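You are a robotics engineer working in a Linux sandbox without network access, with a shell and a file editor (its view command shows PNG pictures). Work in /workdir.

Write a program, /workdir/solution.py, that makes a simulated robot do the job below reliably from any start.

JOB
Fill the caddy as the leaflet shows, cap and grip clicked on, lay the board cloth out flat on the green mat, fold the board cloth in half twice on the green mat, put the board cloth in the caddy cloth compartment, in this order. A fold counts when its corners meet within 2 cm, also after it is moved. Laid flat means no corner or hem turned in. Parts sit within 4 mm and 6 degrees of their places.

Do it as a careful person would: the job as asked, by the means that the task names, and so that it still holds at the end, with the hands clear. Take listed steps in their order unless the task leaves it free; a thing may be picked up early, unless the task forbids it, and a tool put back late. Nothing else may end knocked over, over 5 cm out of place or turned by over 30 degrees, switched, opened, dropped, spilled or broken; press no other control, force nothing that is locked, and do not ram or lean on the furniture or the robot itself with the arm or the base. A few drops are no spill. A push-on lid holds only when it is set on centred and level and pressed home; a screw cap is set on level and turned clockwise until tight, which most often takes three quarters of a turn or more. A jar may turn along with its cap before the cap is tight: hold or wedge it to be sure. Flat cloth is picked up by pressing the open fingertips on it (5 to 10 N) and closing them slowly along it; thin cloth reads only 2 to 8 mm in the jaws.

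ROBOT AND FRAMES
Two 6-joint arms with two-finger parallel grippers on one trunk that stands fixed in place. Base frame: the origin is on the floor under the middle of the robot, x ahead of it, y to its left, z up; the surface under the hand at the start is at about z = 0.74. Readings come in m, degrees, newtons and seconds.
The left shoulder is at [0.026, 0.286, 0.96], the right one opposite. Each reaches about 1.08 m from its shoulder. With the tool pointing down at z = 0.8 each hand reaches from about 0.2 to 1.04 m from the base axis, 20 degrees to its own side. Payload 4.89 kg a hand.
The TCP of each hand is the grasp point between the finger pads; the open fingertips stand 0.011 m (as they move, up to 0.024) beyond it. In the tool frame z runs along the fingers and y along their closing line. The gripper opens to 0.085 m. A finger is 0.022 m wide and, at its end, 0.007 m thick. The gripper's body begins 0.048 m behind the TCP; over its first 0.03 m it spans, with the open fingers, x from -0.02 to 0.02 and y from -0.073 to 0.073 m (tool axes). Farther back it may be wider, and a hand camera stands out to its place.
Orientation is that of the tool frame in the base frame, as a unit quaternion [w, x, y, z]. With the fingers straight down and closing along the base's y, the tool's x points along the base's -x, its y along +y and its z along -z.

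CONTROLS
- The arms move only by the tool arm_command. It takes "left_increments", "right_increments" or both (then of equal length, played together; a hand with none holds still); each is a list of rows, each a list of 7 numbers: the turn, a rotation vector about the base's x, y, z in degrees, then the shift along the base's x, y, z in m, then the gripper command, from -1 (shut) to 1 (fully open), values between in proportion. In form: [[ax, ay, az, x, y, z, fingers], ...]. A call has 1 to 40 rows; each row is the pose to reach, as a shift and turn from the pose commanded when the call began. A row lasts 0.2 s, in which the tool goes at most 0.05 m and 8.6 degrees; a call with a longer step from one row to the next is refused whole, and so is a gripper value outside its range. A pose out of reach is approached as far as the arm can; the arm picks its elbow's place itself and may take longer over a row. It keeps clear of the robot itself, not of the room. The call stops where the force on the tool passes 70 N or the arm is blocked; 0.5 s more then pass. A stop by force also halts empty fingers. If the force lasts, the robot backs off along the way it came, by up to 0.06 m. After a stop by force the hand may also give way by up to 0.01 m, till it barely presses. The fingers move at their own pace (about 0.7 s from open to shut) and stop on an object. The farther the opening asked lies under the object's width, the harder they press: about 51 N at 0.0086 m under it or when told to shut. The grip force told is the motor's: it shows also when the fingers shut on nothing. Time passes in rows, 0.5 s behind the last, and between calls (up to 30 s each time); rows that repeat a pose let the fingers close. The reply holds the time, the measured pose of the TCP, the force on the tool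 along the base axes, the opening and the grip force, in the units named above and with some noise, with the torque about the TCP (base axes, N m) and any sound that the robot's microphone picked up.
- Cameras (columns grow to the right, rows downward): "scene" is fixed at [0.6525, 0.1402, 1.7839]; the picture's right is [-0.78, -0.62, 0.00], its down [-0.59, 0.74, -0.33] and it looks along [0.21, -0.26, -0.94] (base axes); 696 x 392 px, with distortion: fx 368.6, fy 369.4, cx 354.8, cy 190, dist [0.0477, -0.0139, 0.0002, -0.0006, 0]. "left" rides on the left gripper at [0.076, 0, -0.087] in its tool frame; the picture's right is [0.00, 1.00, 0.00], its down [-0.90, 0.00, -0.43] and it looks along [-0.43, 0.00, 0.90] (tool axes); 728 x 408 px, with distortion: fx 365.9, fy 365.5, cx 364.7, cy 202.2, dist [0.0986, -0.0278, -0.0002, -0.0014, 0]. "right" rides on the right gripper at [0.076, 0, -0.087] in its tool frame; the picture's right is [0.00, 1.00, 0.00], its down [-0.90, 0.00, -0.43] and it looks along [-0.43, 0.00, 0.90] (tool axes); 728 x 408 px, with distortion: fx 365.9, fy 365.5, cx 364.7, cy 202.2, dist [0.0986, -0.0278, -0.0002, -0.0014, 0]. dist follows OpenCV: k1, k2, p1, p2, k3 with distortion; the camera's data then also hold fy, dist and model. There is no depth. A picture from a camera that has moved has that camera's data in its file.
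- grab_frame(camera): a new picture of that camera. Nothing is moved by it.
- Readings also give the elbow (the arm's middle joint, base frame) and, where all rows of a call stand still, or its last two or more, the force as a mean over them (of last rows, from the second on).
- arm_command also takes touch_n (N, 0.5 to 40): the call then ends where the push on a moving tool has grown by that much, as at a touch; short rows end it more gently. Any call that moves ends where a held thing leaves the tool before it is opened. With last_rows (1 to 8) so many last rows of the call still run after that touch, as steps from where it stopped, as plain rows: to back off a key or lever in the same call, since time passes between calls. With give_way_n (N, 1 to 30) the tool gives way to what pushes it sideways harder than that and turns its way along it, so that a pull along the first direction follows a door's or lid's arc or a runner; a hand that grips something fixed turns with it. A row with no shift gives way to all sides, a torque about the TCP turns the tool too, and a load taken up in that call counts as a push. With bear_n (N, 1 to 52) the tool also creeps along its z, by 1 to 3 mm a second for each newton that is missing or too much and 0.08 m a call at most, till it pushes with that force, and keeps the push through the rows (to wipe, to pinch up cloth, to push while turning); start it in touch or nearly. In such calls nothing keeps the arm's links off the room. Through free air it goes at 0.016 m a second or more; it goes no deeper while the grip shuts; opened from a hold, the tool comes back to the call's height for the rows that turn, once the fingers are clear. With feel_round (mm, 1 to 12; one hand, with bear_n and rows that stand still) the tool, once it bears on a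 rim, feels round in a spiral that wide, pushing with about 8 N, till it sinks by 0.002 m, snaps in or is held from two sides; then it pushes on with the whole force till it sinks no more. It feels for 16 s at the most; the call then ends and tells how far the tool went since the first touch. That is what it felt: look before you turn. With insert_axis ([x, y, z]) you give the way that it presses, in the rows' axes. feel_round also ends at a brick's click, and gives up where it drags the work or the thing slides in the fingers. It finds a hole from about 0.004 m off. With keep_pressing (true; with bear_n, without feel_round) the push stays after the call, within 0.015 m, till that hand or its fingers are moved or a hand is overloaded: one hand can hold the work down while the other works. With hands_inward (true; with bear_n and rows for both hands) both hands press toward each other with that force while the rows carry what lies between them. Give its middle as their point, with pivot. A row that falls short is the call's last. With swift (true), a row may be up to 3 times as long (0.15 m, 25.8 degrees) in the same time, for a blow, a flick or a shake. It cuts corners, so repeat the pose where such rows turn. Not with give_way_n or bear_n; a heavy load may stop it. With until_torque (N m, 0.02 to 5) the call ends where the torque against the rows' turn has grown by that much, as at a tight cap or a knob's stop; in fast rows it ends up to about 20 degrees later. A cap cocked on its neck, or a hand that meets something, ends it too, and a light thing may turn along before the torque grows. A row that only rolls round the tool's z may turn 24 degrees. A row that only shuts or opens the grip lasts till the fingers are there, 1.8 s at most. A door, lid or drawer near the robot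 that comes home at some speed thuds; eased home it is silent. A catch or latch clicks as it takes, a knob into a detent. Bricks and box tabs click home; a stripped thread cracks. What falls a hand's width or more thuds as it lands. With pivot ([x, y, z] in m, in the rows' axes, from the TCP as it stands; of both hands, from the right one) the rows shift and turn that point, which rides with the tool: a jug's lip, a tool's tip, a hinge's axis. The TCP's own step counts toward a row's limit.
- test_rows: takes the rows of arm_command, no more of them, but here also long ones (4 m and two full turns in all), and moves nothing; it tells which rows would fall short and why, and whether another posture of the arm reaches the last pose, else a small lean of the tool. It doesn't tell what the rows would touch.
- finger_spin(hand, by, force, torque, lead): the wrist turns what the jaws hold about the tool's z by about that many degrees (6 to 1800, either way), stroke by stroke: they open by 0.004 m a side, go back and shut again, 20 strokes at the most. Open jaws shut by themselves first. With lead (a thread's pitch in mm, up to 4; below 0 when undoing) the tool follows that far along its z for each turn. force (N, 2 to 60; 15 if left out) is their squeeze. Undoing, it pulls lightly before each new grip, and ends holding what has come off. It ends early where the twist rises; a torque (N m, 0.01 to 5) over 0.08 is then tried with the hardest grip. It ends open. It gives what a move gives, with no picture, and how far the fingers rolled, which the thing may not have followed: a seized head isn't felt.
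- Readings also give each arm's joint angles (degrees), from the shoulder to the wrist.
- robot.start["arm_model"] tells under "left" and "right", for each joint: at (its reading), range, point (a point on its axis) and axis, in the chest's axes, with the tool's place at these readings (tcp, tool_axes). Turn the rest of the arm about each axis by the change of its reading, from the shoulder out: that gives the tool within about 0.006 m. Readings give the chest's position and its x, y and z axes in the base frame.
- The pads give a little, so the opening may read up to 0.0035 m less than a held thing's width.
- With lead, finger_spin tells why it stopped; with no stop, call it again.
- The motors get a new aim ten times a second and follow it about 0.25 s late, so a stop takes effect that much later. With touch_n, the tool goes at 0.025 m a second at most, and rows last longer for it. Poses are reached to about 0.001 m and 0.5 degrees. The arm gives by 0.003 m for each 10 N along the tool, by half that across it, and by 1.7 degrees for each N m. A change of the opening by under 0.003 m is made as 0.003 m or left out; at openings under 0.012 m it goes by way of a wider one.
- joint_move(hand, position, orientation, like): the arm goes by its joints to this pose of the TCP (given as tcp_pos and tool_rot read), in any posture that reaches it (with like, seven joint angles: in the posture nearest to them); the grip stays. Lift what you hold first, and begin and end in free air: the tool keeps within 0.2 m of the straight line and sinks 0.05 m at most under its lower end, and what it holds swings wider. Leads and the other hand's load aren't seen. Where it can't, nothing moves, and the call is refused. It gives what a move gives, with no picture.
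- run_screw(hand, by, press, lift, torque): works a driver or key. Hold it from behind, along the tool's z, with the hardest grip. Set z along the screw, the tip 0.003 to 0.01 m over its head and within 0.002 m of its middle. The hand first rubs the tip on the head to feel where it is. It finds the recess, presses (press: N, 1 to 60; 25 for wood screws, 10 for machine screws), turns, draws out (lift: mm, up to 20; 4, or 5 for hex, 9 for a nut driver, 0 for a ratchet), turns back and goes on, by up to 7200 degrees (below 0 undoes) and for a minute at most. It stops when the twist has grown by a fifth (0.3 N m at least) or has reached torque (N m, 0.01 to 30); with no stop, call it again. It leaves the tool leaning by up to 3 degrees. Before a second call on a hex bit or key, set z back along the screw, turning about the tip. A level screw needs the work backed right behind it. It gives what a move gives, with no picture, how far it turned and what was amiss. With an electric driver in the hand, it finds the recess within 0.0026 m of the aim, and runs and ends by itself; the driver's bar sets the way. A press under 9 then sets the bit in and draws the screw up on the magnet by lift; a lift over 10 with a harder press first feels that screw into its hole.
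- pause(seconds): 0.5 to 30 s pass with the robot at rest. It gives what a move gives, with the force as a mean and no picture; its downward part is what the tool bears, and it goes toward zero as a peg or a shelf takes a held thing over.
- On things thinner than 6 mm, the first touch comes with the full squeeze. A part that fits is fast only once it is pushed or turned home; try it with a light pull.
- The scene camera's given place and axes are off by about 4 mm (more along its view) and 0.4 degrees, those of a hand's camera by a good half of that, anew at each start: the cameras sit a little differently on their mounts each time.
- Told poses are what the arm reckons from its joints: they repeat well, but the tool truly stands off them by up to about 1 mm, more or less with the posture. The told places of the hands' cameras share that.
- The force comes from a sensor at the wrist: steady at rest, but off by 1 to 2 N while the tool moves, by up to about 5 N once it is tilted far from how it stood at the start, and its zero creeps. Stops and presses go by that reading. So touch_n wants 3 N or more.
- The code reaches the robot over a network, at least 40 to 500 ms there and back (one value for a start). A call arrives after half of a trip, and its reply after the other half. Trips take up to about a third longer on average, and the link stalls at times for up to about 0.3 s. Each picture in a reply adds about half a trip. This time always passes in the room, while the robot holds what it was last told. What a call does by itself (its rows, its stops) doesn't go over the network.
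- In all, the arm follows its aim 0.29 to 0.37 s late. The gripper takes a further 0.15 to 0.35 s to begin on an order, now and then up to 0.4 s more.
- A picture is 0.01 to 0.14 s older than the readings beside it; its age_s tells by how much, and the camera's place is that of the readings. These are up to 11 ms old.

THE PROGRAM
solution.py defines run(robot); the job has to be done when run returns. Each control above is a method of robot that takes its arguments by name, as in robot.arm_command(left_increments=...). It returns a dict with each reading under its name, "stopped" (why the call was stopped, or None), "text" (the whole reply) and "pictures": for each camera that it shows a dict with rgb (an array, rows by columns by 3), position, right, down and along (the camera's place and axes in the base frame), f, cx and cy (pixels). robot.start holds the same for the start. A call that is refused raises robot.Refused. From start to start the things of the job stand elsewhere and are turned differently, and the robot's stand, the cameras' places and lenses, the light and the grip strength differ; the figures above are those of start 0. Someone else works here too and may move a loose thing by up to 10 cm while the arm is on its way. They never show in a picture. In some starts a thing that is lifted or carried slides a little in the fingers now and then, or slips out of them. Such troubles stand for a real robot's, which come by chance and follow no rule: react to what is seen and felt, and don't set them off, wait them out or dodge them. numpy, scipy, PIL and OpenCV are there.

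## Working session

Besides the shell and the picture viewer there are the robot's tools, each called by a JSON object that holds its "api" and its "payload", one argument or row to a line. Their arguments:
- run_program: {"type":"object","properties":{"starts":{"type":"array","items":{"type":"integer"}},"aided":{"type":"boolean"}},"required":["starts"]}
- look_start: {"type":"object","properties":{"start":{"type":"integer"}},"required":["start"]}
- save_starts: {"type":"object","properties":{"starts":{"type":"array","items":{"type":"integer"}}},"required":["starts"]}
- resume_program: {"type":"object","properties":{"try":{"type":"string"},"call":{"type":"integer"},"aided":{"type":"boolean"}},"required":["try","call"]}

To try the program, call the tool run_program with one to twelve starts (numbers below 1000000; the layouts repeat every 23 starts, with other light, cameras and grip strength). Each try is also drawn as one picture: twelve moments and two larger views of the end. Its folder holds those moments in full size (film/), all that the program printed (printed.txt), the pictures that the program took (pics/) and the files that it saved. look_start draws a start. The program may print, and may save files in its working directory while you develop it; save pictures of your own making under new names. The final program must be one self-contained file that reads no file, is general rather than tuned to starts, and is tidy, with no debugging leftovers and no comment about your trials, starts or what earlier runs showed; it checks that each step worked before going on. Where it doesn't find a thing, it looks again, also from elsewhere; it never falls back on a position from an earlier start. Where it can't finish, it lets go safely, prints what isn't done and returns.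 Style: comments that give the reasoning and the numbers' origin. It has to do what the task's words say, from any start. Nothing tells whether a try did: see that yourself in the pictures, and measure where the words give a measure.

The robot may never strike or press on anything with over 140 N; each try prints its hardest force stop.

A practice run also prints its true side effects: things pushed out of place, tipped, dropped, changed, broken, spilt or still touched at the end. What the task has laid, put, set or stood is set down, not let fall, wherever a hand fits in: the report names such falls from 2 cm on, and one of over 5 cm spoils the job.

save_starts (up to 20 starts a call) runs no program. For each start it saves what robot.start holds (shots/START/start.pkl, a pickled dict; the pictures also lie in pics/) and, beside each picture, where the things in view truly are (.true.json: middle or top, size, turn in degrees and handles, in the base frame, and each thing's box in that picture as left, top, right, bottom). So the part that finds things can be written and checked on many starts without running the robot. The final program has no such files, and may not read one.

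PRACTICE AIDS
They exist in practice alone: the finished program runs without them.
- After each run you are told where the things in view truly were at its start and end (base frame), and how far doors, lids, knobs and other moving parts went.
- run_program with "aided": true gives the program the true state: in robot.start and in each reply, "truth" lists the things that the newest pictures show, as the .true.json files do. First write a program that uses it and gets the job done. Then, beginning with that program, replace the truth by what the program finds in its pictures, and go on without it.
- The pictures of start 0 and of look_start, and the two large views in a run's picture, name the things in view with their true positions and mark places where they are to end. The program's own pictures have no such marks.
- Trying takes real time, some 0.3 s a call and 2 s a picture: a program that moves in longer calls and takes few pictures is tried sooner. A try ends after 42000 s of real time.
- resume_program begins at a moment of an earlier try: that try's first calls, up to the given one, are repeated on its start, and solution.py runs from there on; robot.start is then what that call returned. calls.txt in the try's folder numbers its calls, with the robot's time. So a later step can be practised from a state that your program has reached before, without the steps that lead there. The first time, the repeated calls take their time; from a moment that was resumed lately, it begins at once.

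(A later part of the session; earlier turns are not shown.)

```bash
cd /workdir && cat src/f_cloth.py
```

```text
# ---------------------------------------------------------------- spreading, folding, stowing

BITE = 0.04     # the opening with which the cloth is pinched
FINGER = 0.011  # half a finger's width


def tips(xyz, R, gap=0.):
    """The pose that has the middle between the fingertips at this point."""
    return np.array(xyz, float) - tip(gap) * R[:, 2], R


def hovering(xy, R, gap):
    """From where the fingers come down on a spot: along their own axis, which keeps the two arms apart."""
    return tips(at(xy, MAT_Z) - 0.14 * R[:, 2], R, gap)


class Pair:
    """The hands as one body: for each, its fingertips' place from their middle and its orientation."""

    def __init__(self, hands):
        self.hands = hands

    @classmethod
    def abreast(cls, width, spin, lean):
        return cls({hand: (np.array([0, -SIDE[hand] * width / 2, 0]), tool(SIDE[hand] * spin, lean))
                    for hand in HANDS})

    def poses(self, x, y, z, tilt=0., spin=0.):
        """The hands' poses, with the fingers tilted forward by at least that, and more for reach."""
        for more in range(0, 40, 2):
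            swing = ry(-tilt - more) @ rz(spin)
            poses = {hand: tips([x, y, z] + swing @ place, swing @ R) for hand, (place, R) in self.hands.items()}
            if all(posture(hand, *pose)[0] < MAX_STRETCH for hand, pose in poses.items()):
                break
        if more: dbg('   more tilt', x, y, z, tilt, more)  #DBG
        return poses

    def ways(self, stops):
        poses = [self.poses(*stop) for stop in stops]
        return {hand: [pose[hand] for pose in poses] for hand in self.hands}


class Spoilt(Exception):
    """A move went wrong, and the cloth has to be looked at anew."""


class Cloth:
    def __init__(self, arms, eyes, kit):
        self.arms, self.eyes, self.kit = arms, eyes, kit
        self.seen = None    # its latest outline
        self.tried = []     # where corners were pinched

    @property
    def y(self):
        return self.eyes.mat.p[1]

    # ---- looking

    def park(self, hand):
        if norm(self.arms.pos(hand) - PARK[hand][0]) > 0.01:
            self.arms.gap[hand] = OPEN
            self.arms.travel(hand, PARK[hand])

    def calibrate(self):
        """Three views of the mat's edges tell how the left camera sits on its mount."""
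        self.park(RIGHT)
        pictures = self.eyes.around(LEFT, self.eyes.mat.p, 0.42, (90, 0, -90))
        self.eyes.mat = fit(self.eyes.mat, pictures, STANDING, reaches=(12, 8, 5, 3, 2.5), calibrate=True)
        dbg('mat', self.eyes.mat.p, self.eyes.mat.yaw, self.eyes.mat.match, self.eyes.mounts[LEFT])  #DBG

    def whereabouts(self):
        for hand in (RIGHT, LEFT):
            self.park(hand)
        plan = Plan([TABLE_EDGE - 0.05, self.y - 0.7], [1.15, self.y + 0.7], 0.004)
        for patch in plan.patches(plan.votes([self.eyes.snap('scene')], 'orange', MAT_Z) > 0.5, 0.004, 0.01):
            return patch.mean(0)
        raise Trouble('the cloth is nowhere to be seen')

    def look(self, target, distance, z=MAT_Z + 0.001):
        """Get the cloth's whole outline, with one hand; the other keeps out of the way."""
        for _ in range(5):
            hand, other = (LEFT, RIGHT) if target[1] > self.y - 0.12 else (RIGHT, LEFT)
            self.park(other)
            self.arms.gap[hand] = OPEN
            picture = self.eyes.look(hand, at(target, TABLE), SIDE[hand] * 90, distance)
            plan = Plan(np.subtract(target[:2], 0.3), np.add(target[:2], 0.3), 0.001)
            mask = plan.votes([picture], 'orange', z) > 0.5
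            mask = cv2.morphologyEx(np.uint8(mask), cv2.MORPH_CLOSE, plan.disc(0.002))
            if mask.sum() * plan.cell ** 2 < 0.004:
                target = self.whereabouts()
                continue
            self.seen = Outline(plan, mask)
            self.audit(picture, plan, z)  #DBG
            shown = cv2.erode(picture.sample(plan.where(picture, z), picture.free), plan.disc(0.003), borderValue=0)
            if plan.read(shown, self.seen.xy).all():
                return picture
            target, distance = self.seen.middle, min(distance + 0.06, 0.58)
        raise Trouble('the cloth cannot be seen as a whole')

    def truth(self, tag, camera=None):  #DBG
        if camera and self.arms.robot.start.get('truth'): self.arms.picture(camera)  #DBG
        for t in self.arms.truth or ():  #DBG
            if t['name'] == 'board cloth':  #DBG
                C = np.array(t['own_corners']); self.C = C; d = sorted(norm(a - b) for i, a in enumerate(C) for b in C[:i])  #DBG
                dbg('TRUE', tag, '%.0f' % self.arms.last['time'], C.round(3).tolist(), 'open', t['lies_open'], 'top', t['top_z'], 'pairs', (np.array(d) * 1000).round().astype(int).tolist())  #DBG
                return d  #DBG

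    def audit(self, picture, plan, z):  #DBG
        o = self.seen; self.C = np.zeros((0, 3)); self.truth('look')  #DBG
        dbg('  seen area %.4f' % o.area, 'quad', o.quad.round(3).tolist(), 'sides', (o.sides * 1000).round().astype(int), 'missing', (o.missing * 1000).round().astype(int))  #DBG
        im = np.clip(picture.sample(plan.where(picture, z))[::-1, ::-1, ::-1] * 190, 0, 255).astype(np.uint8).copy()  #DBG
        px = lambda q: (int(len(im[0]) - 1 - (q[1] - plan.low[1]) / plan.cell), int(len(im) - 1 - (q[0] - plan.low[0]) / plan.cell))  #DBG
        for k, q in enumerate(self.C): cv2.circle(im, px(q), 5, (255, 0, 0), -1)  #DBG
        cv2.imwrite('t%03d.png' % _N[0], im)  #DBG

    # ---- the hands' moves

    def fingertips(self, hand):
        return self.arms.pos(hand) + tip(0) * self.arms.rot(hand)[:, 2]

    def orientation(self, hand, places, spins, leans, gap):
        """The orientation nearest to the first spin and lean in which the hand gets to all the places."""
        options = [(abs(spin - spins[0]) + 0.7 * abs(lean - leans[0]), tool(spin, lean))
                   for spin in spins for lean in leans]
        obstacles = self.eyes.obstacles()
        for _, R in sorted(options, key=lambda option: option[0]):
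            p = np.array([pose[0] for xy in places for pose in (tips(at(xy, TABLE), R, gap), hovering(xy, R, gap))])
            Rs = np.tile(R, (len(p), 1, 1))
            if in_reach(hand, p, Rs).all() and clearance(hand, p, Rs, gap, obstacles).min() > 0.006:
                return R
        return None

    def touch(self, spots, gap, over=0.016):
        """Set the fingertips down on these spots: for each hand a place and an orientation."""
        arms = self.arms
        if any(R is None for _, R in spots.values()):
            raise Spoilt
        arms.gap.update({hand: gap for hand in spots})
        if not arms.go({hand: [hovering(xy, R, gap), tips(at(xy, MAT_Z + over), R, gap)]
                        for hand, (xy, R) in spots.items()}, hold=1):
            raise Spoilt
        for hand, (xy, R) in spots.items():
            arms.move(hand, tips(at(xy, TABLE - 0.005), R, gap), touch_n=4)

    def holding(self, hand):
        """The jaws read 0 when they are empty, 0.002 on a single ridge of cloth and 0.008 on a wad."""
        return 0.001 < self.arms.opening(hand) < 0.012

    def pinch(self, hands):
        """Close slowly while pressing on the cloth, which rises in a ridge between the fingers."""
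        self.arms.grip({hand: 0 for hand in hands}, rows=5, hold=2, bear_n=8, insert_axis=DOWN)
        dbg('  pinched', [(h, self.fingertips(h).round(4).tolist(), self.arms.opening(h)) for h in hands])  #DBG
        if not all(map(self.holding, hands)):
            raise Spoilt

    def carry(self, ways, **options):
        arms = self.arms
        done = arms.go(ways, **options)
        for _ in range(3):      # a wad that gives in the jaws stops the move too
            if 'left the tool' in (arms.last['stopped'] or '') and all(map(self.holding, ways)):
                done = arms.send(arms.rest)
        if not done or not all(map(self.holding, ways)):
            dbg('LOST', [self.arms.opening(h) for h in ways], self.arms.last['stopped'])  #DBG
            raise Spoilt

    def let_go(self, gap, back):
        """Open, draw the fingers out of the cloth that way, and rise."""
        arms = self.arms
        arms.grip({hand: gap for hand in back}, rows=2)
        arms.go({hand: [(arms.pos(hand) + back[hand], None), (arms.pos(hand) + back[hand] + 0.1 * UP, None)]
                 for hand in back}, step=0.025)

    def along_fingers(self):
        return {hand: -0.04 * self.arms.rot(hand)[:, 2] for hand in HANDS}

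    def lay_down(self, trailing):
        """After a slip: set down on the table whatever the hands still hold, and let go."""
        arms = self.arms
        held = [hand for hand in HANDS if self.holding(hand)]
        for hand in HANDS:
            if hand not in held and norm(arms.pos(hand) - PARK[hand][0]) > 0.01:
                self.let_go(0.05, {hand: 0.01 * UP})
                self.park(hand)
        if trailing and len(held) == 1 and self.fingertips(held[0])[2] > 0.79:
            self.trail(held[0])
        elif held:
            down = min(0.765 - min(self.fingertips(hand)[2] for hand in held), 0)
            arms.go({hand: (arms.pos(hand) + down * UP, None) for hand in held}, step=0.02, touch_n=15)
            self.let_go(0.05, {hand: 0.01 * UP for hand in held})

    # ---- spreading

    def corner_grip(self, hand, corner, depth):
        """Leaning back a little, the fingers press with their inner edge, where the corner is wide enough."""
        xy = corner.xy + depth * corner.into
        R = self.orientation(hand, [xy], [bearing(corner.into)], (-4, -10, -16, -22, 6, 14, 22), BITE)
        return None if R is None or xy[0] < TABLE_EDGE + 0.03 else (xy, R)

    def take_corner(self, corners):
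        """Pinch the first of these corners that is in reach and was not just tried. Returns it and the hand."""
        corners = sorted(corners, key=lambda corner: any(norm(corner.xy - xy) < 0.02 for xy in self.tried[-2:]))
        for corner, hand in product([*corners, *self.seen.spots()], HANDS):
            grips = [self.corner_grip(hand, corner, depth) for depth in (0.022, 0.035)]
            if None not in grips:
                break
        else:
            raise Trouble('the cloth is out of reach')
        self.tried.append(corner.xy)
        self.park(RIGHT if hand == LEFT else LEFT)
        for xy, R in grips:
            self.touch({hand: (xy, R)}, BITE, over=0.06)
            try:
                self.pinch([hand])
                self.carry({hand: tips(at(xy, TABLE + 0.04), R)}, step=0.015, hold=1)
                return corner, hand
            except Spoilt:
                self.let_go(BITE, {hand: 0.01 * UP})
        raise Spoilt

    def open_out(self):
        """Draw a corner at one side away from the heap's long axis: its pleats open like a fan."""
        seen = self.seen
        middle, along = rectangle(seen.xy)
        home = np.array([0.78, self.y])

        def outward(corner):
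            return heading(along + 90) * np.sign((corner.xy - middle) @ heading(along + 90))

        def worth(corner):
            return ((corner.xy - middle + 0.3 * (home - middle)) @ outward(corner)
                    - 0.3 * abs((corner.xy - middle) @ heading(along)) - 0.0012 * max(corner.angle - 105, 0))

        corner, hand = self.take_corner(sorted(seen.corners(), key=worth, reverse=True))
        start = corner.xy
        end = np.clip(start + 0.24 * unit(outward(corner) + 9 * (home - start)), home - [0.1, 0.1], home + [0.1, 0.3])
        dbg('OPEN OUT', hand, start, end)  #DBG
        R = self.orientation(hand, [end], bearing(start - end) + np.array([0, 30, -30, 60, -60, 90, -90, 135, -135, 180]),
                             (0, 10, -10, 20, -20, 30), 0)
        if R is None:
            raise Spoilt
        self.carry({hand: [tips(at(end, TABLE + 0.03), R), tips(at(end, MAT_Z + 0.008), R)]}, step=0.025)
        self.let_go(0.05, {hand: 0.02 * UP})
        return (seen.middle + end) / 2

    def trail(self, hand):
        """Let it hang at full length (its diagonal is 0.41), and lay it down in a line.

        What touches down first hung lowest, so that end of the line is a true corner. The left hand
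        lays it aslant, with that end where it reaches best.
        """
        arms = self.arms
        start, end = ([0.88, 0.38], [0.67, 0.02]) if hand == LEFT else ([0.88, self.y], [0.66, self.y + 0.05])
        alone = Pair({hand: (np.zeros(3), tool())})
        p = arms.pos(hand)
        above = at(p + 0.05 * unit(BASE[hand] - p), max(p[2], 0.98))    # the reach is shorter up there
        self.carry({hand: [(above, None), alone.poses(*start, 1.18, 35)[hand]]}, step=0.03, hold=5)
        self.carry(alone.ways([(*start, 1.14, 35), (*end, 0.765, 10)]), step=0.025)
        self.let_go(0.05, {hand: 0.02 * UP})
        return np.add(start, end) / 2

    def shake_out(self):
        """Hang it from an outlying corner; from a true one, that leaves it with nothing but pleats."""
        middle = self.seen.xy.mean(0)
        _, hand = self.take_corner(sorted(self.seen.corners(), key=lambda corner: (
            -norm(corner.xy - middle) - 0.5 * (corner.xy - middle) @ heading(60))))
        dbg('SHAKE OUT', hand)  #DBG
        return self.trail(hand)

    def end_grips(self):
        """Grips on two opposite corners: only those can lie so far apart."""
        pairs = [(a, b) for a, b in permutations(self.seen.corners(), 2)
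                 if norm(a.xy - b.xy) > 0.355 and a.xy[1] - b.xy[1] > 0.15]
        for ends in sorted(pairs, key=lambda ends: -norm(ends[0].xy - ends[1].xy)):
            grips = {hand: self.corner_grip(hand, corner, 0.028) for hand, corner in zip(HANDS, ends)}
            if None not in grips.values():
                return grips

    def hem_grip(self, hand, stretch, inward):
        """A grip near the start of this stretch of border that raises a ridge along it."""
        for k in range(18, 80, 4):
            along = unit(stretch[k + 40] - stretch[k - 8])
            across = inward * np.array([-along[1], along[0]])
            xy = stretch[k] + (0.008 + BITE / 2) * across
            # Both fingers have to be on the cloth with their whole width.
            if all(self.seen.depth(xy + side * (BITE / 2 + 0.002) * across - FINGER * along) > 0.004 for side in (-1, 1)):
                R = self.orientation(hand, [xy], bearing(along) + np.array([0, 12, -12, 24, -24]),
                                     (12, 6, 18, 0, 24, -6, -12, -18), BITE)
                return None if R is None else (xy, R)

    def hem_grips(self):
        """Grips on both ends of a hem, if one is to be seen that the hands reach."""
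        if self.seen.area < 0.031:
            return None     # a heap's border is all folds
        # What hung free in the last lay is now on the far side.
        hems = [hem for hem in self.seen.hems() if hem[0] < 3.5 and hem[1][:, 0].min() > TABLE_EDGE + 0.04]
        for odd, stretch in sorted(hems, key=lambda hem: hem[0] - 6 * hem[1][:, 0].mean()):
< truncated lines 297-298 >
...) for hand, end in zip(HANDS, ends)}
            dbg('hem %.1f' % odd, [e[0][0].round(3).tolist() for e in ends], [g is not None for g in grips.values()])  #DBG
            # One behind the other, the hands would be in each other's way.
            if None not in grips.values() and grips[LEFT][0][1] - grips[RIGHT][0][1] > 0.07:
                return grips

    def stretch(self):
        """Draw the hands apart until the held edge is taut; returns a width that is just slack."""
        arms = self.arms

        def pull():
            return (arms.force(RIGHT)[1] - arms.force(LEFT)[1]) / 2

        slack = pull()
        for _ in range(30):
            width = self.fingertips(LEFT)[1] - self.fingertips(RIGHT)[1]
            if pull() - slack > 3.5 or width > 0.38:
                break
            self.carry({hand: (arms.pos(hand) - [0, SIDE[hand] * 0.004, 0], None) for hand in HANDS}, hold=2)
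        dbg('  stretched', width, pull() - slack, [arms.opening(h) for h in HANDS])  #DBG
        return width - 0.006

    def hang_and_lay(self, grips):
        """Lift the cloth with both hands, stretch it, and lay it toward the robot.

        Dragged on, it unrolls what is tucked under at its far end. A held hem is let go beyond
        the table's edge, where it falls open.
        """
        arms = self.arms
        self.touch(grips, BITE, over=0.035)
        self.pinch(HANDS)
        width = norm(self.fingertips(LEFT) - self.fingertips(RIGHT))
        self.carry({hand: (arms.pos(hand) + 0.06 * UP, None) for hand in HANDS}, step=0.015, hold=1)
        self.carry(Pair.abreast(width - 0.015, 90, 15).poses(0.8, max(self.y, 0.06), 1.07, 15), step=0.03, hold=3)
        width = self.stretch()
        pair, y = Pair.abreast(width, 90, 15), max(self.y, width / 2 - 0.11)    # the right hand keeps off the caddy
        self.truth('hanging', 'scene')  #DBG
        self.carry(pair.ways([(0.98, y, 1.05, 45)]), step=0.03, hold=3, ease=True)
        self.carry(pair.ways([(0.93, y, 0.98, 45), (0.82, y, 0.86, 45), (0.67, y, 0.775, 40)]), step=0.025, hold=1)
        # Only a sheet that lies open has weight enough on the table to stay there.
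        plan = Plan([0.7, y - 0.25], [1.05, y + 0.25], 0.003)
        area = plan.votes([self.eyes.snap('scene')], 'orange', MAT_Z).sum() * plan.cell ** 2
        dbg('  lying %.4f' % area)  #DBG
        if area > 0.055:
            self.carry(pair.ways([(TABLE_EDGE - 0.04, y, 0.75, 45)]), step=0.025, hold=1)
        self.let_go(0.03, self.along_fingers())

    def draw_onto_mat(self):
        """Press lightly on its far corners, and draw it along until the near hem is on the mat.

        Leaning fingers press with their rear edge, which takes the cloth along; flat tips slide on it.
        """
        arms, seen, spots, shifts = self.arms, self.seen, {}, {}
        for hand, corner in ((LEFT, FAR_LEFT), (RIGHT, FAR_RIGHT)):
            start, end = seen.inside(corner, 0.022), np.array([0.942, self.y - SIDE[hand] * (seen.sides[2] / 2 - 0.021)])
            R = self.orientation(hand, [start, end + [FINGER, 0]], SIDE[hand] * np.array([15, 0]), range(30, 46, 3), 0)
            spots[hand], shifts[hand] = (start + [FINGER, 0], R), at(end - start, 0)
        self.touch(spots, 0)
        arms.go({hand: (arms.pos(hand) + shifts[hand], None) for hand in HANDS},
                step=0.008, hold=2, bear_n=4, insert_axis=DOWN)
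        arms.go({hand: (arms.pos(hand) + [-0.05, 0, 0.15], None) for hand in HANDS})

    def on_mat(self):
        return self.eyes.on_mat(np.c_[self.seen.quad, np.full(4, MAT_Z)], 0).all()

    def spread(self):
        self.look(self.whereabouts(), 0.42)
        fresh = True    # the pleats of a heap that was not yet hung up open most easily like a fan
        for _ in range(40):
            seen, target = self.seen, np.array([0.78, self.y])
            if self.arms.last['time'] > CAP: raise Trouble('time cap')  #DBG
            whole, sharp = abs(seen.sides - CLOTH) < 0.009, seen.missing < 0.007
            if whole.all() and sharp.all() and self.on_mat():
                return
            try:
                if whole[2] and sharp[2:].all() and seen.quad[2:, 0].max() < 0.87 and seen.area > 0.055:
                    dbg('DRAW')  #DBG
                    self.draw_onto_mat()
                elif grips := self.hem_grips() or self.end_grips():
                    dbg('HANG', norm(grips[LEFT][0] - grips[RIGHT][0]))  #DBG
                    self.hang_and_lay(grips)
                elif fresh and seen.middle[1] > self.y:
                    fresh, target = False, seen.middle
                    target = self.open_out()
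                else:
                    target = seen.middle
                    target = self.shake_out()
            except Spoilt:
                dbg('spoilt')  #DBG
                self.settle()
            self.look(target, 0.52)
        raise Trouble('the cloth does not lie flat')

    def settle(self):
        try:
            self.lay_down(trailing=True)
        except Spoilt:      # the other hand lost it too
            self.lay_down(trailing=False)

    # ---- folding

    def fold_once(self):
        """Lift it by both ends of its middle line, so that it hangs double, and lay it down."""
        quad, y = self.seen.quad, self.y
        ends = {LEFT: quad[[NEAR_LEFT, FAR_LEFT]].mean(0), RIGHT: quad[[NEAR_RIGHT, FAR_RIGHT]].mean(0)}
        across = unit(ends[LEFT] - ends[RIGHT])
        spots = {hand: ends[hand] + SIDE[hand] * 0.02 * across for hand in HANDS}
        lean = next(lean for lean in range(10, 40, 2) if in_reach(RIGHT, *tips(at(spots[RIGHT], 0.9), tool(90, lean))))
        self.touch({hand: (spots[hand], tool(bearing(SIDE[hand] * across), lean)) for hand in HANDS}, BITE)
        self.pinch(HANDS)
        pair = Pair.abreast(norm(self.fingertips(LEFT) - self.fingertips(RIGHT)), 90, lean)
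        self.carry(pair.ways([(quad[:, 0].mean() + 0.02, y, 0.85), (0.87, y, 0.9)]), step=0.02, hold=2)
        self.carry(pair.ways([(0.87, y, 0.885, 10), (0.8, y, 0.825, 20), (0.73, y, 0.77, 40), (0.7, y, 0.753, 45)]),
                   step=0.02, hold=1)
        self.let_go(0.025, self.along_fingers())
        self.look([0.77, y], 0.42)
        dbg('FOLD1', np.round(self.truth('fold1') or [], 3)[:2], loud=True)  #DBG
        if (abs(self.seen.sides - CLOTH / np.array([1, 2, 1, 2])) > [0.012, 0.007, 0.012, 0.007]).any() or not self.on_mat():
            raise Spoilt

    def pinch_lower_hem(self, hem, out):
        """Fingers that press on two layers pinch only the upper one. So that is pushed back first."""
        arms, R, strip = self.arms, tool(bearing(-out), -3), 0.
        for _ in range(4):
            self.touch({LEFT: (hem - (strip + 0.014 - FINGER) * out, R)}, BITE)
            arms.shift(LEFT, at((0.8 * strip - 0.021) * out, 0), step=0.003, hold=1, bear_n=5, insert_axis=DOWN)
            arms.move(LEFT, (arms.pos(LEFT) + 0.012 * UP, None), tips(at(hem + 0.003 * out, MAT_Z + 0.013), R, BITE), hold=2)
            hem, strip = bared_strip(self.eyes.snap(LEFT), hem, out)
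            dbg('  strip', hem, strip)  #DBG
            if strip > 0.0075:
                xy = hem + (FINGER - min(strip, 0.009)) * out
                arms.move(LEFT, tips(at(xy, MAT_Z + 0.01), R, BITE))
                arms.move(LEFT, tips(at(xy, TABLE - 0.005), R, BITE), touch_n=4)
                return self.pinch([LEFT])
        raise Spoilt

    def fold_again(self):
        """Lift it by both ends of its short middle line, turn it, and lay it down."""
        arms, quad = self.arms, self.seen.quad
        middle = quad.mean(0)
        out = unit(quad[2:].mean(0) - quad[:2].mean(0))
        crease, R = self.seen.crossing(middle, -out), tool(bearing(out), 25)
        self.pinch_lower_hem(self.seen.crossing(middle, out), out)
        arms.gap[RIGHT] = 0.036
        arms.travel(RIGHT, hovering(crease - 0.05 * out - [0, 0.1], R, 0.036))
        self.touch({RIGHT: (crease + pick('crease', 0.014, 0.022) * out, R)}, 0.036, over=0.02)
        self.pinch([RIGHT])
        self.truth('pinched', LEFT)  #DBG
        ends = {hand: self.fingertips(hand) for hand in HANDS}
        middle, back = (ends[LEFT] + ends[RIGHT]) / 2, rz(-bearing(out))
        pair = Pair({hand: (back @ (ends[hand] - middle), back @ arms.rot(hand)) for hand in HANDS})
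        # On its way to the table's edge it will move 0.12 to the right, and has to stay clear of the caddy.
        y = np.clip(self.eyes.things['caddy'].p[1] + 0.33, self.y - 0.07, self.y + 0.07)
        self.carry(pair.ways([(*middle[:2], 0.9, 0, bearing(out))]), step=0.02, hold=2)
        self.carry(pair.ways([(*(middle[:2] + t * ([0.88, y] - middle[:2])), 0.9, 15 * t, 90 * t)
                              for t in np.linspace(0, 1, 7)[1:]]), hold=2)
        self.truth('turned', 'scene')  #DBG
        self.carry(pair.ways([(x, y, z, tilt, 90) for x, z, tilt in [
            (0.9, 0.875, 20), (0.885, 0.865, 20), (0.84, 0.856, 20), (0.79, 0.82, 30), (0.745, 0.777, 40),
            (0.715, 0.76, 45)]]), step=0.015, hold=1)
        self.truth('laid', 'scene')  #DBG
        self.let_go(0.025, {hand: 0.04 * unit([-1, 0, 1]) for hand in HANDS})
        self.check_stack([0.77, y], MAT_Z + 0.003, 'FOLD2')

    def views(self, corner, tag):  #DBG
        c = self.seen.quad[corner]; s = 1 if corner == FAR_LEFT else -1  #DBG
        hand = RIGHT if norm(self.arms.pos(LEFT) - PARK[LEFT][0]) < 0.01 else LEFT  #DBG
        for name, off in (('out', [0.08, (0.02 if hand == LEFT else 0.08) * s]), ('in', [-0.2, -0.02 * s])):  #DBG
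            self.eyes.look(hand, at(c + off, TABLE), SIDE[hand] * 90, 0.28); dbg('VIEW', tag, name, corner, self.seen.quad.round(4).tolist()); self.truth('view')  #DBG

    def check_stack(self, target, z, tag):
        self.look(target, 0.28, z)
        dbg(tag, np.round(self.truth(tag) or [], 3)[-1:], '%.0f' % self.arms.last['time'], loud=True)  #DBG
        self.views(FAR_LEFT, tag)  #DBG
        if self.seen.area > 0.0232 or (abs(self.seen.sides - CLOTH / 2) > 0.018).any():
            raise Spoilt

    # ---- stowing

    def pull_to_edge(self):
        """Pull the folded cloth by its spine until that stands out over the table's edge."""
        arms, quad = self.arms, self.seen.quad
        along = unit(quad[NEAR_LEFT] - quad[NEAR_RIGHT])
        out = np.array([along[1], -along[0]])
        mode, tilt, inside = pick('mode', 'one', 'wide', 'narrow'), pick('tilt', -3, 3), pick('inside', 0.03, 0.038)
        pair = {'one': Pair({RIGHT: (np.zeros(3), tool(90))}), 'wide': Pair.abreast(0.118, 90, 11), 'narrow': Pair.abreast(0.088, 90, 20)}[mode]
        swing, gap = rz(bearing(out)) @ ry(-tilt), inside + 0.01
        middle = quad[:2].mean(0) + (inside - gap / 2) * out - 0.004 * along
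        spots = {hand: (middle + (swing @ place)[:2], swing @ R) for hand, (place, R) in pair.hands.items()}
        if mode == 'one':
            self.park(LEFT)
        else:
            arms.go(Pair.abreast(0.22, 90, 15).poses(*middle, 0.93))
        self.touch(spots, gap, over=0.02)
        shares = np.minimum(np.arange(1, 10) / 7, 1)
        arms.send({hand: [(arms.pos(hand) + at(gap / 2 * share * out, 0), R) for share in shares] for hand, (_, R) in spots.items()},
                  {hand: gap * (1 - shares) for hand in spots}, bear_n=8, insert_axis=DOWN)
        dbg('  scooped', [arms.opening(h) for h in spots]); self.truth('scooped', 'scene')  #DBG
        pair = Pair({hand: (place, ry(-tilt) @ R) for hand, (place, R) in pair.hands.items()})
        x, y, z = np.mean([self.fingertips(hand) for hand in spots], 0)
        self.carry(pair.ways([(x, y, z + 0.004, 0, bearing(out)), (TABLE_EDGE - 0.038 + inside, y, z + 0.002)]), step=0.012, hold=1)
        self.truth('pulled', 'scene')  #DBG
        shares = np.minimum(np.arange(1, 8) / 5, 1)
        arms.send({hand: [(arms.pos(hand) - [0.015 * share, 0, 0], arms.rot(hand)) for share in shares] for hand in spots},
                  {hand: BITE * shares for hand in spots})
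        arms.go({hand: (arms.pos(hand) - 0.12 * arms.rot(hand)[:, 2], None) for hand in spots})
        self.look([0.62, y], 0.3, TABLE + 0.003)
        dbg('EDGE', np.round(self.truth('edge') or [], 3)[-1:], self.seen.quad[:2].round(3).tolist())  #DBG

    def stow(self, real=True):
        """Take the overhanging spine by its faces with both hands, and lay the cloth into the compartment."""
        arms, spine = self.arms, self.seen.quad[:2].mean(0) - [0, 0.005]
        x, y, dz = 0.8, spine[1], -0.003
        if real:
            self.park(LEFT)
            self.kit.see_caddy()
            self.park(RIGHT)
            x, y = self.eyes.things['caddy'].place(COMPARTMENT)[:2]; dz = 0
        wall = x + 0.099
        pair = Pair.abreast(0.118, 90, 11) if pick('faces', 'wide', 'narrow') == 'wide' else Pair.abreast(0.088, 90, 20)
        arms.gap.update({LEFT: 0.05, RIGHT: 0.05})
        arms.go(Pair.abreast(0.22, 90, 11).ways([(0.56, spine[1], 0.95, 40)]))
        at_edge = TABLE_EDGE - 0.005
        arms.go(pair.ways([(0.53, spine[1], 0.8, 65), (0.53, spine[1], 0.745, 65), (at_edge, spine[1], 0.743, 65)]), step=0.025, hold=1)
        arms.grip({LEFT: 0.013, RIGHT: 0.013}, rows=4, hold=1)
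        arms.go(pair.ways([(at_edge + 0.006, spine[1], 0.758, 35)]), step=0.01, hold=1)
        arms.grip({LEFT: 0, RIGHT: 0}, rows=5, hold=2)
        self.truth('faces', 'scene')  #DBG
        dbg('  faces', [arms.opening(h) for h in HANDS], [arms.force(h) for h in HANDS])  #DBG
        self.carry(pair.ways([(0.59, spine[1], 0.78, 35), (0.63, spine[1], 0.85, 30), (0.68, spine[1], 0.92, 20)]), step=0.02, hold=2)
        self.carry(pair.ways([(wall - 0.05, y, 0.92, 25)]), step=0.03, hold=2, ease=True)
        self.truth('over', 'scene')  #DBG
        self.carry(pair.ways([(wall - 0.04, y, 0.887, 28), (wall + 0.002, y, 0.887, 30)]), step=0.012, hold=1)
        self.carry(pair.ways([(wall - back, y, z + dz, tilt) for back, z, tilt in [
            (0.002, 0.868, 30), (0.035, 0.85, 28), (0.08, 0.82, 28), (0.13, 0.778, 30), (0.155, 0.76, 35)]]), step=0.015, hold=1)
        self.let_go(0.018, {hand: np.array([-0.018, 0, 0.034]) for hand in HANDS})
        self.check_stack([x, y], TABLE + 0.008 + dz, 'STOWED' if real else 'RELAID')

    def put_away(self):
        self.calibrate()
        for _ in range(6):
            self.spread()
            dbg('FLAT %.0f' % self.arms.last['time'], loud=True)  #DBG
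            try:
                self.fold_once()
                self.fold_again()
                for real in (False, False, True):
                    self.pull_to_edge()
                    self.stow(real)
                    if self.truth('x')[-1] > 0.03: break
                if self.arms.last['time'] < AGAIN: continue  #DBG
                return
            except Spoilt:
                dbg('SPOILT', loud=True)  #DBG
                self.settle()
        raise Trouble('the cloth is not folded and stowed')
```

```bash
cd /workdir && cat src/e_shape.py src/g_run.py src/t_cloth.py; sed -n 294,300p src/f_cloth.py; cat dev/layers.py dev/cases.py dev/off.py dev/b.sh
```

```text
# ---------------------------------------------------------------- seeing the cloth

CLOTH = 0.293   # its side, measured when it lies flat
NEAR_RIGHT, NEAR_LEFT, FAR_LEFT, FAR_RIGHT = range(4)
Corner = namedtuple('Corner', 'xy angle into index')


class Outline:
    """The cloth's border as seen from above: anticlockwise, with a point to a millimetre."""

    def __init__(self, plan, mask):
        found = cv2.findContours(np.uint8(mask), cv2.RETR_EXTERNAL, cv2.CHAIN_APPROX_NONE)[0]
        cells = max(found, key=cv2.contourArea)[:, 0]
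        self.area = cv2.contourArea(cells) * plan.cell ** 2
        xy = plan.xy[cells[:, 1], cells[:, 0]]
        xy = (np.roll(xy, 1, 0) + xy + np.roll(xy, -1, 0)) / 3
        length = np.cumsum(norm(xy - np.roll(xy, 1, 0)))
        self.xy = np.stack([np.interp(np.arange(0, length[-1], 0.001), length, xy[:, k], period=length[-1])
                            for k in (0, 1)], 1)
        self.middle = (self.xy.min(0) + self.xy.max(0)) / 2
        self.quad = self.four_sides()

    def corners(self):
        """Where the border turns sharply outward."""
        behind, ahead = (unit(np.roll(self.xy, k, 0) - self.xy) for k in (22, -22))
        angle = (bearing(behind.T) - bearing(ahead.T)) % 360
        sharpest = np.min([np.roll(angle, k) for k in range(-15, 16)], 0)
        return [Corner(self.xy[k], angle[k], unit(behind[k] + ahead[k]), k)
                for k in np.flatnonzero((angle < 150) & (angle == sharpest))]

    def depth(self, xy):
        """How far inside the border a point lies."""
        return cv2.pointPolygonTest(np.float32(1000 * self.xy), tuple(1000. * xy), True) / 1000

    def hems(self):
        """Stretches of the border that may be one whole hem, each with how unlike that it looks."""
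        for a, b in permutations(self.corners(), 2):
            stretch = np.roll(self.xy, -a.index, 0)[:(b.index - a.index) % len(self.xy)]
            arc, chord = 0.001 * len(stretch), norm(a.xy - b.xy)
            odd = sum(max(abs(corner.angle - 88) - 10, 0) for corner in (a, b))
            yield abs(arc - CLOTH) / 0.03 + (arc - chord) / 0.02 + odd / 50, stretch

    def four_sides(self):
        """Where straight lines along its four sides meet, whether or not the cloth gets there."""
        middle, along = rectangle(self.xy)
        R = rz(wrap(along, 90))[:2, :2]
        local = (self.xy - middle) @ R
        share = local / abs(local).max(0)
        lines = []
        for axis, way in ((1, -1), (0, -1), (1, 1), (0, 1)):
            side = local[(way * share[:, axis] > 0) & (abs(share[:, 1 - axis]) < 0.8)]
            slope, offset = np.polyfit(side[:, 1 - axis], side[:, axis], 1)
            lines.append(([1, -slope] if axis == 0 else [-slope, 1], offset))
        return middle + np.array([np.linalg.solve([a[0], b[0]], [a[1], b[1]])
                                  for a, b in zip(lines, lines[1:] + lines[:1])]) @ R.T

    @property
    def sides(self):
        """The lengths of the near, left, far and right side."""
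        return norm(np.roll(self.quad, -1, 0) - self.quad)

    @property
    def missing(self):
        """How far the cloth falls short of each of those four corners."""
        return norm(self.quad[:, None] - self.xy).min(1)

    def inside(self, corner, by):
        """The point that lies so far from both sides at that corner."""
        return self.quad[corner] + by * unit(self.quad[[corner - 1, corner - 3]] - self.quad[corner]).sum(0)

    def crossing(self, start, way):
        """Where a line from a point on the cloth leaves it."""
        off = self.xy - start
        ahead = off @ way
        return start + way * ahead[(ahead > 0) & (norm(off - ahead[:, None] * way) < 0.012)].mean()

    def spots(self):
        """Places all over the cloth, the innermost first, for when no corner can be taken."""
        points = grid(*(np.arange(low, high, 0.02) for low, high in zip(self.xy.min(0), self.xy.max(0))))
        return [Corner(xy - 0.028 * heading(way), 180, heading(way), 0)
                for xy in sorted(points, key=self.depth, reverse=True)[:20] for way in (0, 90, -90)]


def bared_strip(picture, hem, out):
    """Where the lower layer ends, and how far from there the upper one's hem shows as a dark line."""
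    inward, aside = np.arange(-0.012, 0.035, 0.0005), np.arange(-0.012, 0.0121, 0.001)
    xy = hem - inward[:, None, None] * out + aside[:, None] * [-out[1], out[0]]
    rgb = picture.sample(picture.project(np.dstack([xy, np.full(xy.shape[:2], MAT_Z + 0.002)])))
    edge = (looks('orange', rgb).mean(1) > 0.5).argmax()
    red = cv2.blur(rgb[..., 0], (3, 1))
    dark = 1 - red / cv2.morphologyEx(red, cv2.MORPH_CLOSE, np.ones((9, 1), np.uint8))
    dark[:edge + 4] = 0
    line = np.median(inward[dark.argmax(0)]) if np.median(dark.max(0)) > 0.06 else inward[edge]
    return hem - inward[edge] * out, line - inward[edge]
# ---------------------------------------------------------------- the job

def run(robot):
    arms = Arms(robot)
    eyes = Eyes(arms)
    kit = Kit(arms, eyes)
    cloth = Cloth(arms, eyes, kit)
    steps = [('filling the caddy', kit, [eyes.survey, kit.fill]),
             ('spreading, folding and stowing the cloth', cloth, [kit.park_caddy, cloth.put_away])]
    for name, worker, actions in steps:
        try:
            for action in actions:
                action()
            dbg('DONE', name, '%.0f' % arms.last['time'], loud=True)  #DBG
            pickle.dump(dict(things=[(k, t.name, t.p, t.R, [(c.name, c.p, c.R, c.sunk) for c in t.contents]) for k, t in eyes.things.items()], mounts=eyes.mounts, mat=eyes.mat.p, fixed=eyes.fixed), open('eyes.pkl', 'wb'))  #DBG
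        except (Trouble, robot.Refused) as trouble:
            print(f'Not done: {name}, because {trouble}.')
            break
    arms.go(PARK)
def run(robot):
    arms = Arms(robot); eyes = Eyes(arms); kit = Kit(arms, eyes)
    try:
        arms.go(PARK, hold=1); eyes.find_mat(eyes.snap('scene'))
        t = [t for t in arms.truth if t['name'] == 'kit caddy'][0]
        eyes.things['caddy'] = Thing('caddy', at(t['centre'], TABLE + 0.001), rz(t['yaw']))
        try: kit.park_caddy()
        except Trouble: pass
        Cloth(arms, eyes, kit).put_away()
        print('DONE')
    except Trouble as e:
        print('TROUBLE', e)
    arms.go(PARK)
        # What hung free in the last lay is now on the far side.
        hems = [hem for hem in self.seen.hems() if hem[0] < 3.5 and hem[1][:, 0].min() > TABLE_EDGE + 0.04]
        for odd, stretch in sorted(hems, key=lambda hem: hem[0] - 6 * hem[1][:, 0].mean()):
            ends = sorted([(stretch, 1), (stretch[::-1], -1)], key=lambda end: -end[0][0, 1])
            grips = {hand: self.hem_grip(hand, *end) for hand, end in zip(HANDS, ends)}
            dbg('hem %.1f' % odd, [e[0][0].round(3).tolist() for e in ends], [g is not None for g in grips.values()])  #DBG
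            # One behind the other, the hands would be in each other's way.
import sys,glob,re,ast,numpy as np
np.set_printoptions(linewidth=200)
for d in sorted(glob.glob('/workdir/runs/%s_start*'%sys.argv[1])):
    last=None; order=None; strips=[]
    try: L=open(d+'/log.txt').read().split('\n')
    except FileNotFoundError: continue
    for l in L:
        if l.startswith('  strip'): strips.append(round(1000*float(l.split()[-1])))
        m=re.match(r'TRUE (\w+) (\d+) (\[\[.*\]\]) open',l)
        if m:
            C=np.array(ast.literal_eval(m[3])); tag=m[1]
            if tag=='look': last=C
            if order is not None and tag in ('fold1','turned','laid','FOLD2','fold2','edge','faces','over','inlaid','STOWED','stowed'):
                D=C[order]
                if tag=='fold1': print(d[-11:],m[2],'\n   fold1 upper-lower L',((D[0]-D[1])*1000).round().astype(int),'R',((D[3]-D[2])*1000).round().astype(int), 'flat z',z)
                else: print('   %-7s'%tag,' '.join('%4d%4d%4d |'%tuple(q) for q in ((D-D.mean(0))*1000).round().astype(int)),'max %d'%(1000*max(np.linalg.norm(a-b) for a in C for b in C)), strips if tag=='turned' else '')
        if l.startswith('FLAT') and last is not None:
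            c=last-last.mean(0); f=lambda sx,sy:int(np.argmax(c[:,0]*sx+c[:,1]*sy))
            order=[f(1,1),f(-1,1),f(-1,-1),f(1,-1)]; strips=[]; z=((last[order,2]-0.742)*1000).round().astype(int)
from off import *
import ast
def cases(globs,tags):
    out=[]
    for g in globs:
      for d in sorted(glob.glob('/workdir/runs/%s_start*'%g)):
        try: L=open(d+'/log.txt').read().split('\n')
        except FileNotFoundError: continue
        cur=None; mount=np.zeros(6); c=None
        for l in L:
            m=re.match(r'  pic (v\d+_\w+)',l)
            if m: cur=m[1]
            if l.startswith('mat '): mount=np.array([float(x) for x in re.findall(r'\[(.*?)\]',l)[-1].split()])
            if l.startswith('  seen'): quad=np.array(ast.literal_eval(re.search(r'quad (\[\[.*?\]\])',l)[1]))
            m=re.match(r'TRUE (\w+) (\d+) (\[\[.*\]\]) open',l)
            if m and m[1]!='view':
                c=None
                if m[1].upper() in tags:
                    c=dict(d=d,tag=m[1].upper(),t=m[2],C=np.array(ast.literal_eval(m[3])),top=cur,quad=quad,mount=mount,views=[]); out.append(c)
            if l.startswith('VIEW') and c: c['views'].append(cur)
    return out
def pic(c,n): return load(c['d'],n,c['mount'].copy() if n.endswith('left') else None)
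def gap(C): return max(norm(a-b) for a in C for b in C)
def tiles(ims,n):
    while len(ims)%n: ims.append(ims[0]*0)
    cv2.imwrite('/workdir/dev/a.png',np.vstack([np.hstack(ims[k:k+n]) for k in range(0,len(ims),n)]))
import sys,glob,re,pickle,cv2,numpy as np
sys.path.insert(0,'/workdir'); import solution; from solution import *
def load(d,name,mount=None):
    d='/workdir/runs/'+d if not d.startswith('/') else d
    k=pickle.load(open(f'{d}/{name}.pkl','rb')); k['rgb']=cv2.imread(f'{d}/{name}.png')[:,:,::-1]
    c=k['camera']; s=k['state']; hand=None
    if c in HANDS: hand=(np.array(s[c+'_tcp_pos']),Rotation.from_quat(np.roll(s[c+'_tool_rot'],-1)).as_matrix(),s[c+'_finger_gap'])
    P=Picture(k,np.zeros(6) if mount is None else mount,hand); P.k=k; return P
def eyes(y0):
    class A: truth=None
    e=Eyes(A()); e.mat=Thing('mat',[0.835,y0,MAT_Z]); return e
solution.dbg=lambda *a,**k: print(*a)
#!/bin/bash
/workdir/dev/build.sh a_base.py z_dbg.py b_things.py c_see.py c_eyes.py d_kit.py e_shape.py f_cloth.py "$@"
```

```bash
cd /workdir && for s in 2 3 5 6 7 9 10 11 12 13; do echo "=== $s"; grep -E "PICK|FOLD|SPOILT|LOST|RELAID|STOWED|EDGE|scooped \[|faces \[|strip|stopped|FLAT" runs/079_start$s/log.txt | grep -v "^TRUE\|^VIEW" | cut -c1-170; done
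```

```text
=== 2
FLAT 215
FOLD1 [0.005 0.006]
  strip [0.8376 0.1089] 0.0000
  strip [0.8171 0.1086] 0.0140
PICK crease 0.0140
SPOILT
FLAT 426
FOLD1 [0.004 0.005]
  strip [0.8372 0.1078] 0.0165
PICK crease 0.0140
FOLD2 [0.01] 525
PICK mode wide
PICK tilt -3
PICK inside 0.0380
  scooped [0.0075, 0.0031]
EDGE [0.023] [[0.57, -0.041], [0.572, 0.102]]
PICK faces narrow
   ! 572.5000 stopped in row 2 (right hand): the held thing left the tool; the commanded pose is now the measured one
  faces [0.0082, 0.0082] [array([ 2.07, -0.74, -1.73]), array([ 1.02,  0.49, -0.43])]
RELAID [0.032] 598
=== 3
FLAT 269
FOLD1 [0.004 0.01 ]
  strip [0.84   0.2072] 0.0125
PICK crease 0.0220
FOLD2 [0.015] 363
PICK mode wide
PICK tilt -3
PICK inside 0.0380
  scooped [0.0072, 0.005]
EDGE [0.024] [[0.57, 0.062], [0.579, 0.203]]
PICK faces wide
  faces [0.0036, 0.0036] [array([ 1.37,  0.7 , -1.97]), array([-3.34, -0.03,  1.44])]
RELAID [0.021] 453
PICK mode narrow
PICK tilt -3
PICK inside 0.0380
  scooped [0.0083, 0.0072]
   ! 479.7000 stopped in row 3 (left hand): the force on the tool passed its limit at 80 N (the readings are from after the stop); the commanded pose is now the measured 
   ! 481.1000 stopped in row 4 (left hand): the force on the tool passed its limit at 108 N (the readings are from after the stop); the commanded pose is now the measured
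   ! 482.3000 stopped in row 3 (left hand): the force on the tool passed its limit at 106 N (the readings are from after the stop); the commanded pose is now the measured
=== 5
FLAT 449
FOLD1 [0.006 0.006]
  strip [0.8329 0.0081] 0.0115
PICK crease 0.0220
FOLD2 [0.019] 536
PICK mode wide
PICK tilt 3
PICK inside 0.0380
  scooped [0.0068, 0.0023]
EDGE [0.029] [[0.571, -0.053], [0.57, 0.091]]
PICK faces wide
  faces [0.0032, 0.0029] [array([ 0.19, -1.47, -1.  ]), array([-1.2 ,  0.7 ,  1.77])]
RELAID [0.032] 614
=== 6
FLAT 507
FOLD1 [0.008 0.013]
  strip [0.8382 0.1075] 0.0080
PICK crease 0.0220
FOLD2 [0.018] 609
PICK mode wide
PICK tilt 3
PICK inside 0.0380
  scooped [0.0036, 0.0031]
EDGE [0.042] [[0.569, -0.043], [0.571, 0.096]]
PICK faces narrow
  faces [0.0039, 0.0036] [array([ 1.06, -1.39,  0.08]), array([ 0.1 ,  1.38, -2.05])]
RELAID [0.034] 706
SPOILT
=== 7
FLAT 208
FOLD1 [0.003 0.004]
  strip [0.839  0.1086] 0.0225
PICK crease 0.0220
FOLD2 [0.011] 304
PICK mode wide
PICK tilt 3
PICK inside 0.0380
  scooped [0.0076, 0.0065]
EDGE [0.021] [[0.568, -0.051], [0.566, 0.097]]
PICK faces narrow
  faces [0.0032, 0.0029] [array([ 1.82, -0.39, -0.97]), array([ 0.75,  0.56, -0.77])]
RELAID [0.021] 396
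PICK mode wide
PICK tilt -3
PICK inside 0.0300
  scooped [0.0065, 0.0065]
EDGE [0.045] [[0.564, -0.039], [0.566, 0.113]]
PICK faces narrow
  faces [0.0036, 0.0051] [array([ 2.11, -0.85, -0.48]), array([ 1.14,  0.31, -0.7 ])]
RELAID [0.036] 484
FLAT 809
FOLD1 [0.006 0.007]
  strip [0.838  0.1105] 0.0135
PICK crease 0.0220
FOLD2 [0.014] 915
PICK mode narrow
PICK tilt -3
PICK inside 0.0300
  scooped [0.0032, 0.0065]
   ! 945.6000 stopped in row 3 (right hand): the force on the tool passed its limit at 82 N (the readings are from after the stop); the commanded pose is now the measured
   ! 947.1000 stopped in row 4 (left hand): the force on the tool passed its limit at 107 N (the readings are from after the stop); the commanded pose is now the measured
=== 9
   ! 119.1000 stopped in row 5 (left hand): the held thing left the tool; the commanded pose is now the measured one
LOST [0.0, 0.002] stopped in row 5 (left hand): the held thing left the tool; the commanded pose is now the measured one
FLAT 490
FOLD1 [0.004 0.004]
  strip [0.838 0.009] 0.0175
PICK crease 0.0220
FOLD2 [0.027] 595
PICK mode narrow
PICK tilt 3
PICK inside 0.0300
  scooped [0.0068, 0.0076]
EDGE [0.02] [[0.572, -0.055], [0.553, 0.088]]
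PICK faces narrow
  faces [0.0036, 0.0028] [array([-0.03,  1.77,  1.37]), array([-1.73, -2.05,  0.09])]
RELAID [0.016] 690
PICK mode wide
PICK tilt -3
PICK inside 0.0380
  scooped [0.0036, 0.0]
LOST [0.0032, 0.0] None
SPOILT
=== 10
FLAT 609
FOLD1 [0.014 0.026]
  strip [0.8341 0.1096] 0.0215
PICK crease 0.0220
FOLD2 [0.025] 703
PICK mode one
PICK tilt -3
PICK inside 0.0380
  scooped [0.0032]
EDGE [0.046] [[0.553, -0.038], [0.579, 0.1]]
PICK faces narrow
  faces [0.0032, 0.0032] [array([-1.45, -0.53,  0.57]), array([-1.4 ,  0.5 , -0.31])]
RELAID [0.056] 794
=== 11
   ! 92.7000 stopped in row 3 (left hand): the held thing left the tool; the commanded pose is now the measured one
FLAT 312
FOLD1 [0.006 0.013]
  strip [0.8355 0.1104] 0.0090
SPOILT
FLAT 734
FOLD1 [0.003 0.004]
  strip [0.836 0.109] 0.0100
SPOILT
=== 12
FLAT 266
FOLD1 [0.007 0.007]
  strip [0.8399 0.0598] 0.0070
  strip [0.8399 0.0598] 0.0070
  strip [0.8394 0.0598] 0.0070
  strip [0.8394 0.0598] 0.0070
SPOILT
FLAT 446
FOLD1 [0.004 0.008]
  strip [0.8355 0.0604] 0.0110
PICK crease 0.0140
FOLD2 [0.012] 544
PICK mode one
PICK tilt 3
PICK inside 0.0380
  scooped [0.0072]
EDGE [0.021] [[0.568, -0.054], [0.571, 0.092]]
PICK faces wide
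  faces [0.0067, 0.0049] [array([-1.78,  0.59, -0.98]), array([ 0.11, -1.64,  0.09])]
RELAID [0.01] 636
PICK mode one
PICK tilt -3
PICK inside 0.0380
  scooped [0.0017]
EDGE [0.046] [[0.57, -0.046], [0.587, 0.085]]
PICK faces narrow
  faces [0.0017, 0.0029] [array([-1.78,  0.69, -1.51]), array([-0.25, -1.46, -0.49])]
RELAID [0.056] 727
SPOILT
=== 13
FLAT 233
FOLD1 [0.005 0.011]
  strip [0.8367 0.1092] 0.0075
PICK crease 0.0140
   ! 311.3000 stopped in row 5 (right hand): the held thing left the tool; the commanded pose is now the measured one
LOST [0.0029, 0.0] stopped in row 5 (right hand): the held thing left the tool; the commanded pose is now the measured one
SPOILT
   ! 691.3000 stopped in row 3 (left hand): the held thing left the tool; the commanded pose is now the measured one
FLAT 882
FOLD1 [0.004 0.005]
  strip [0.837  0.1087] 0.0130
PICK crease 0.0220
SPOILT
```

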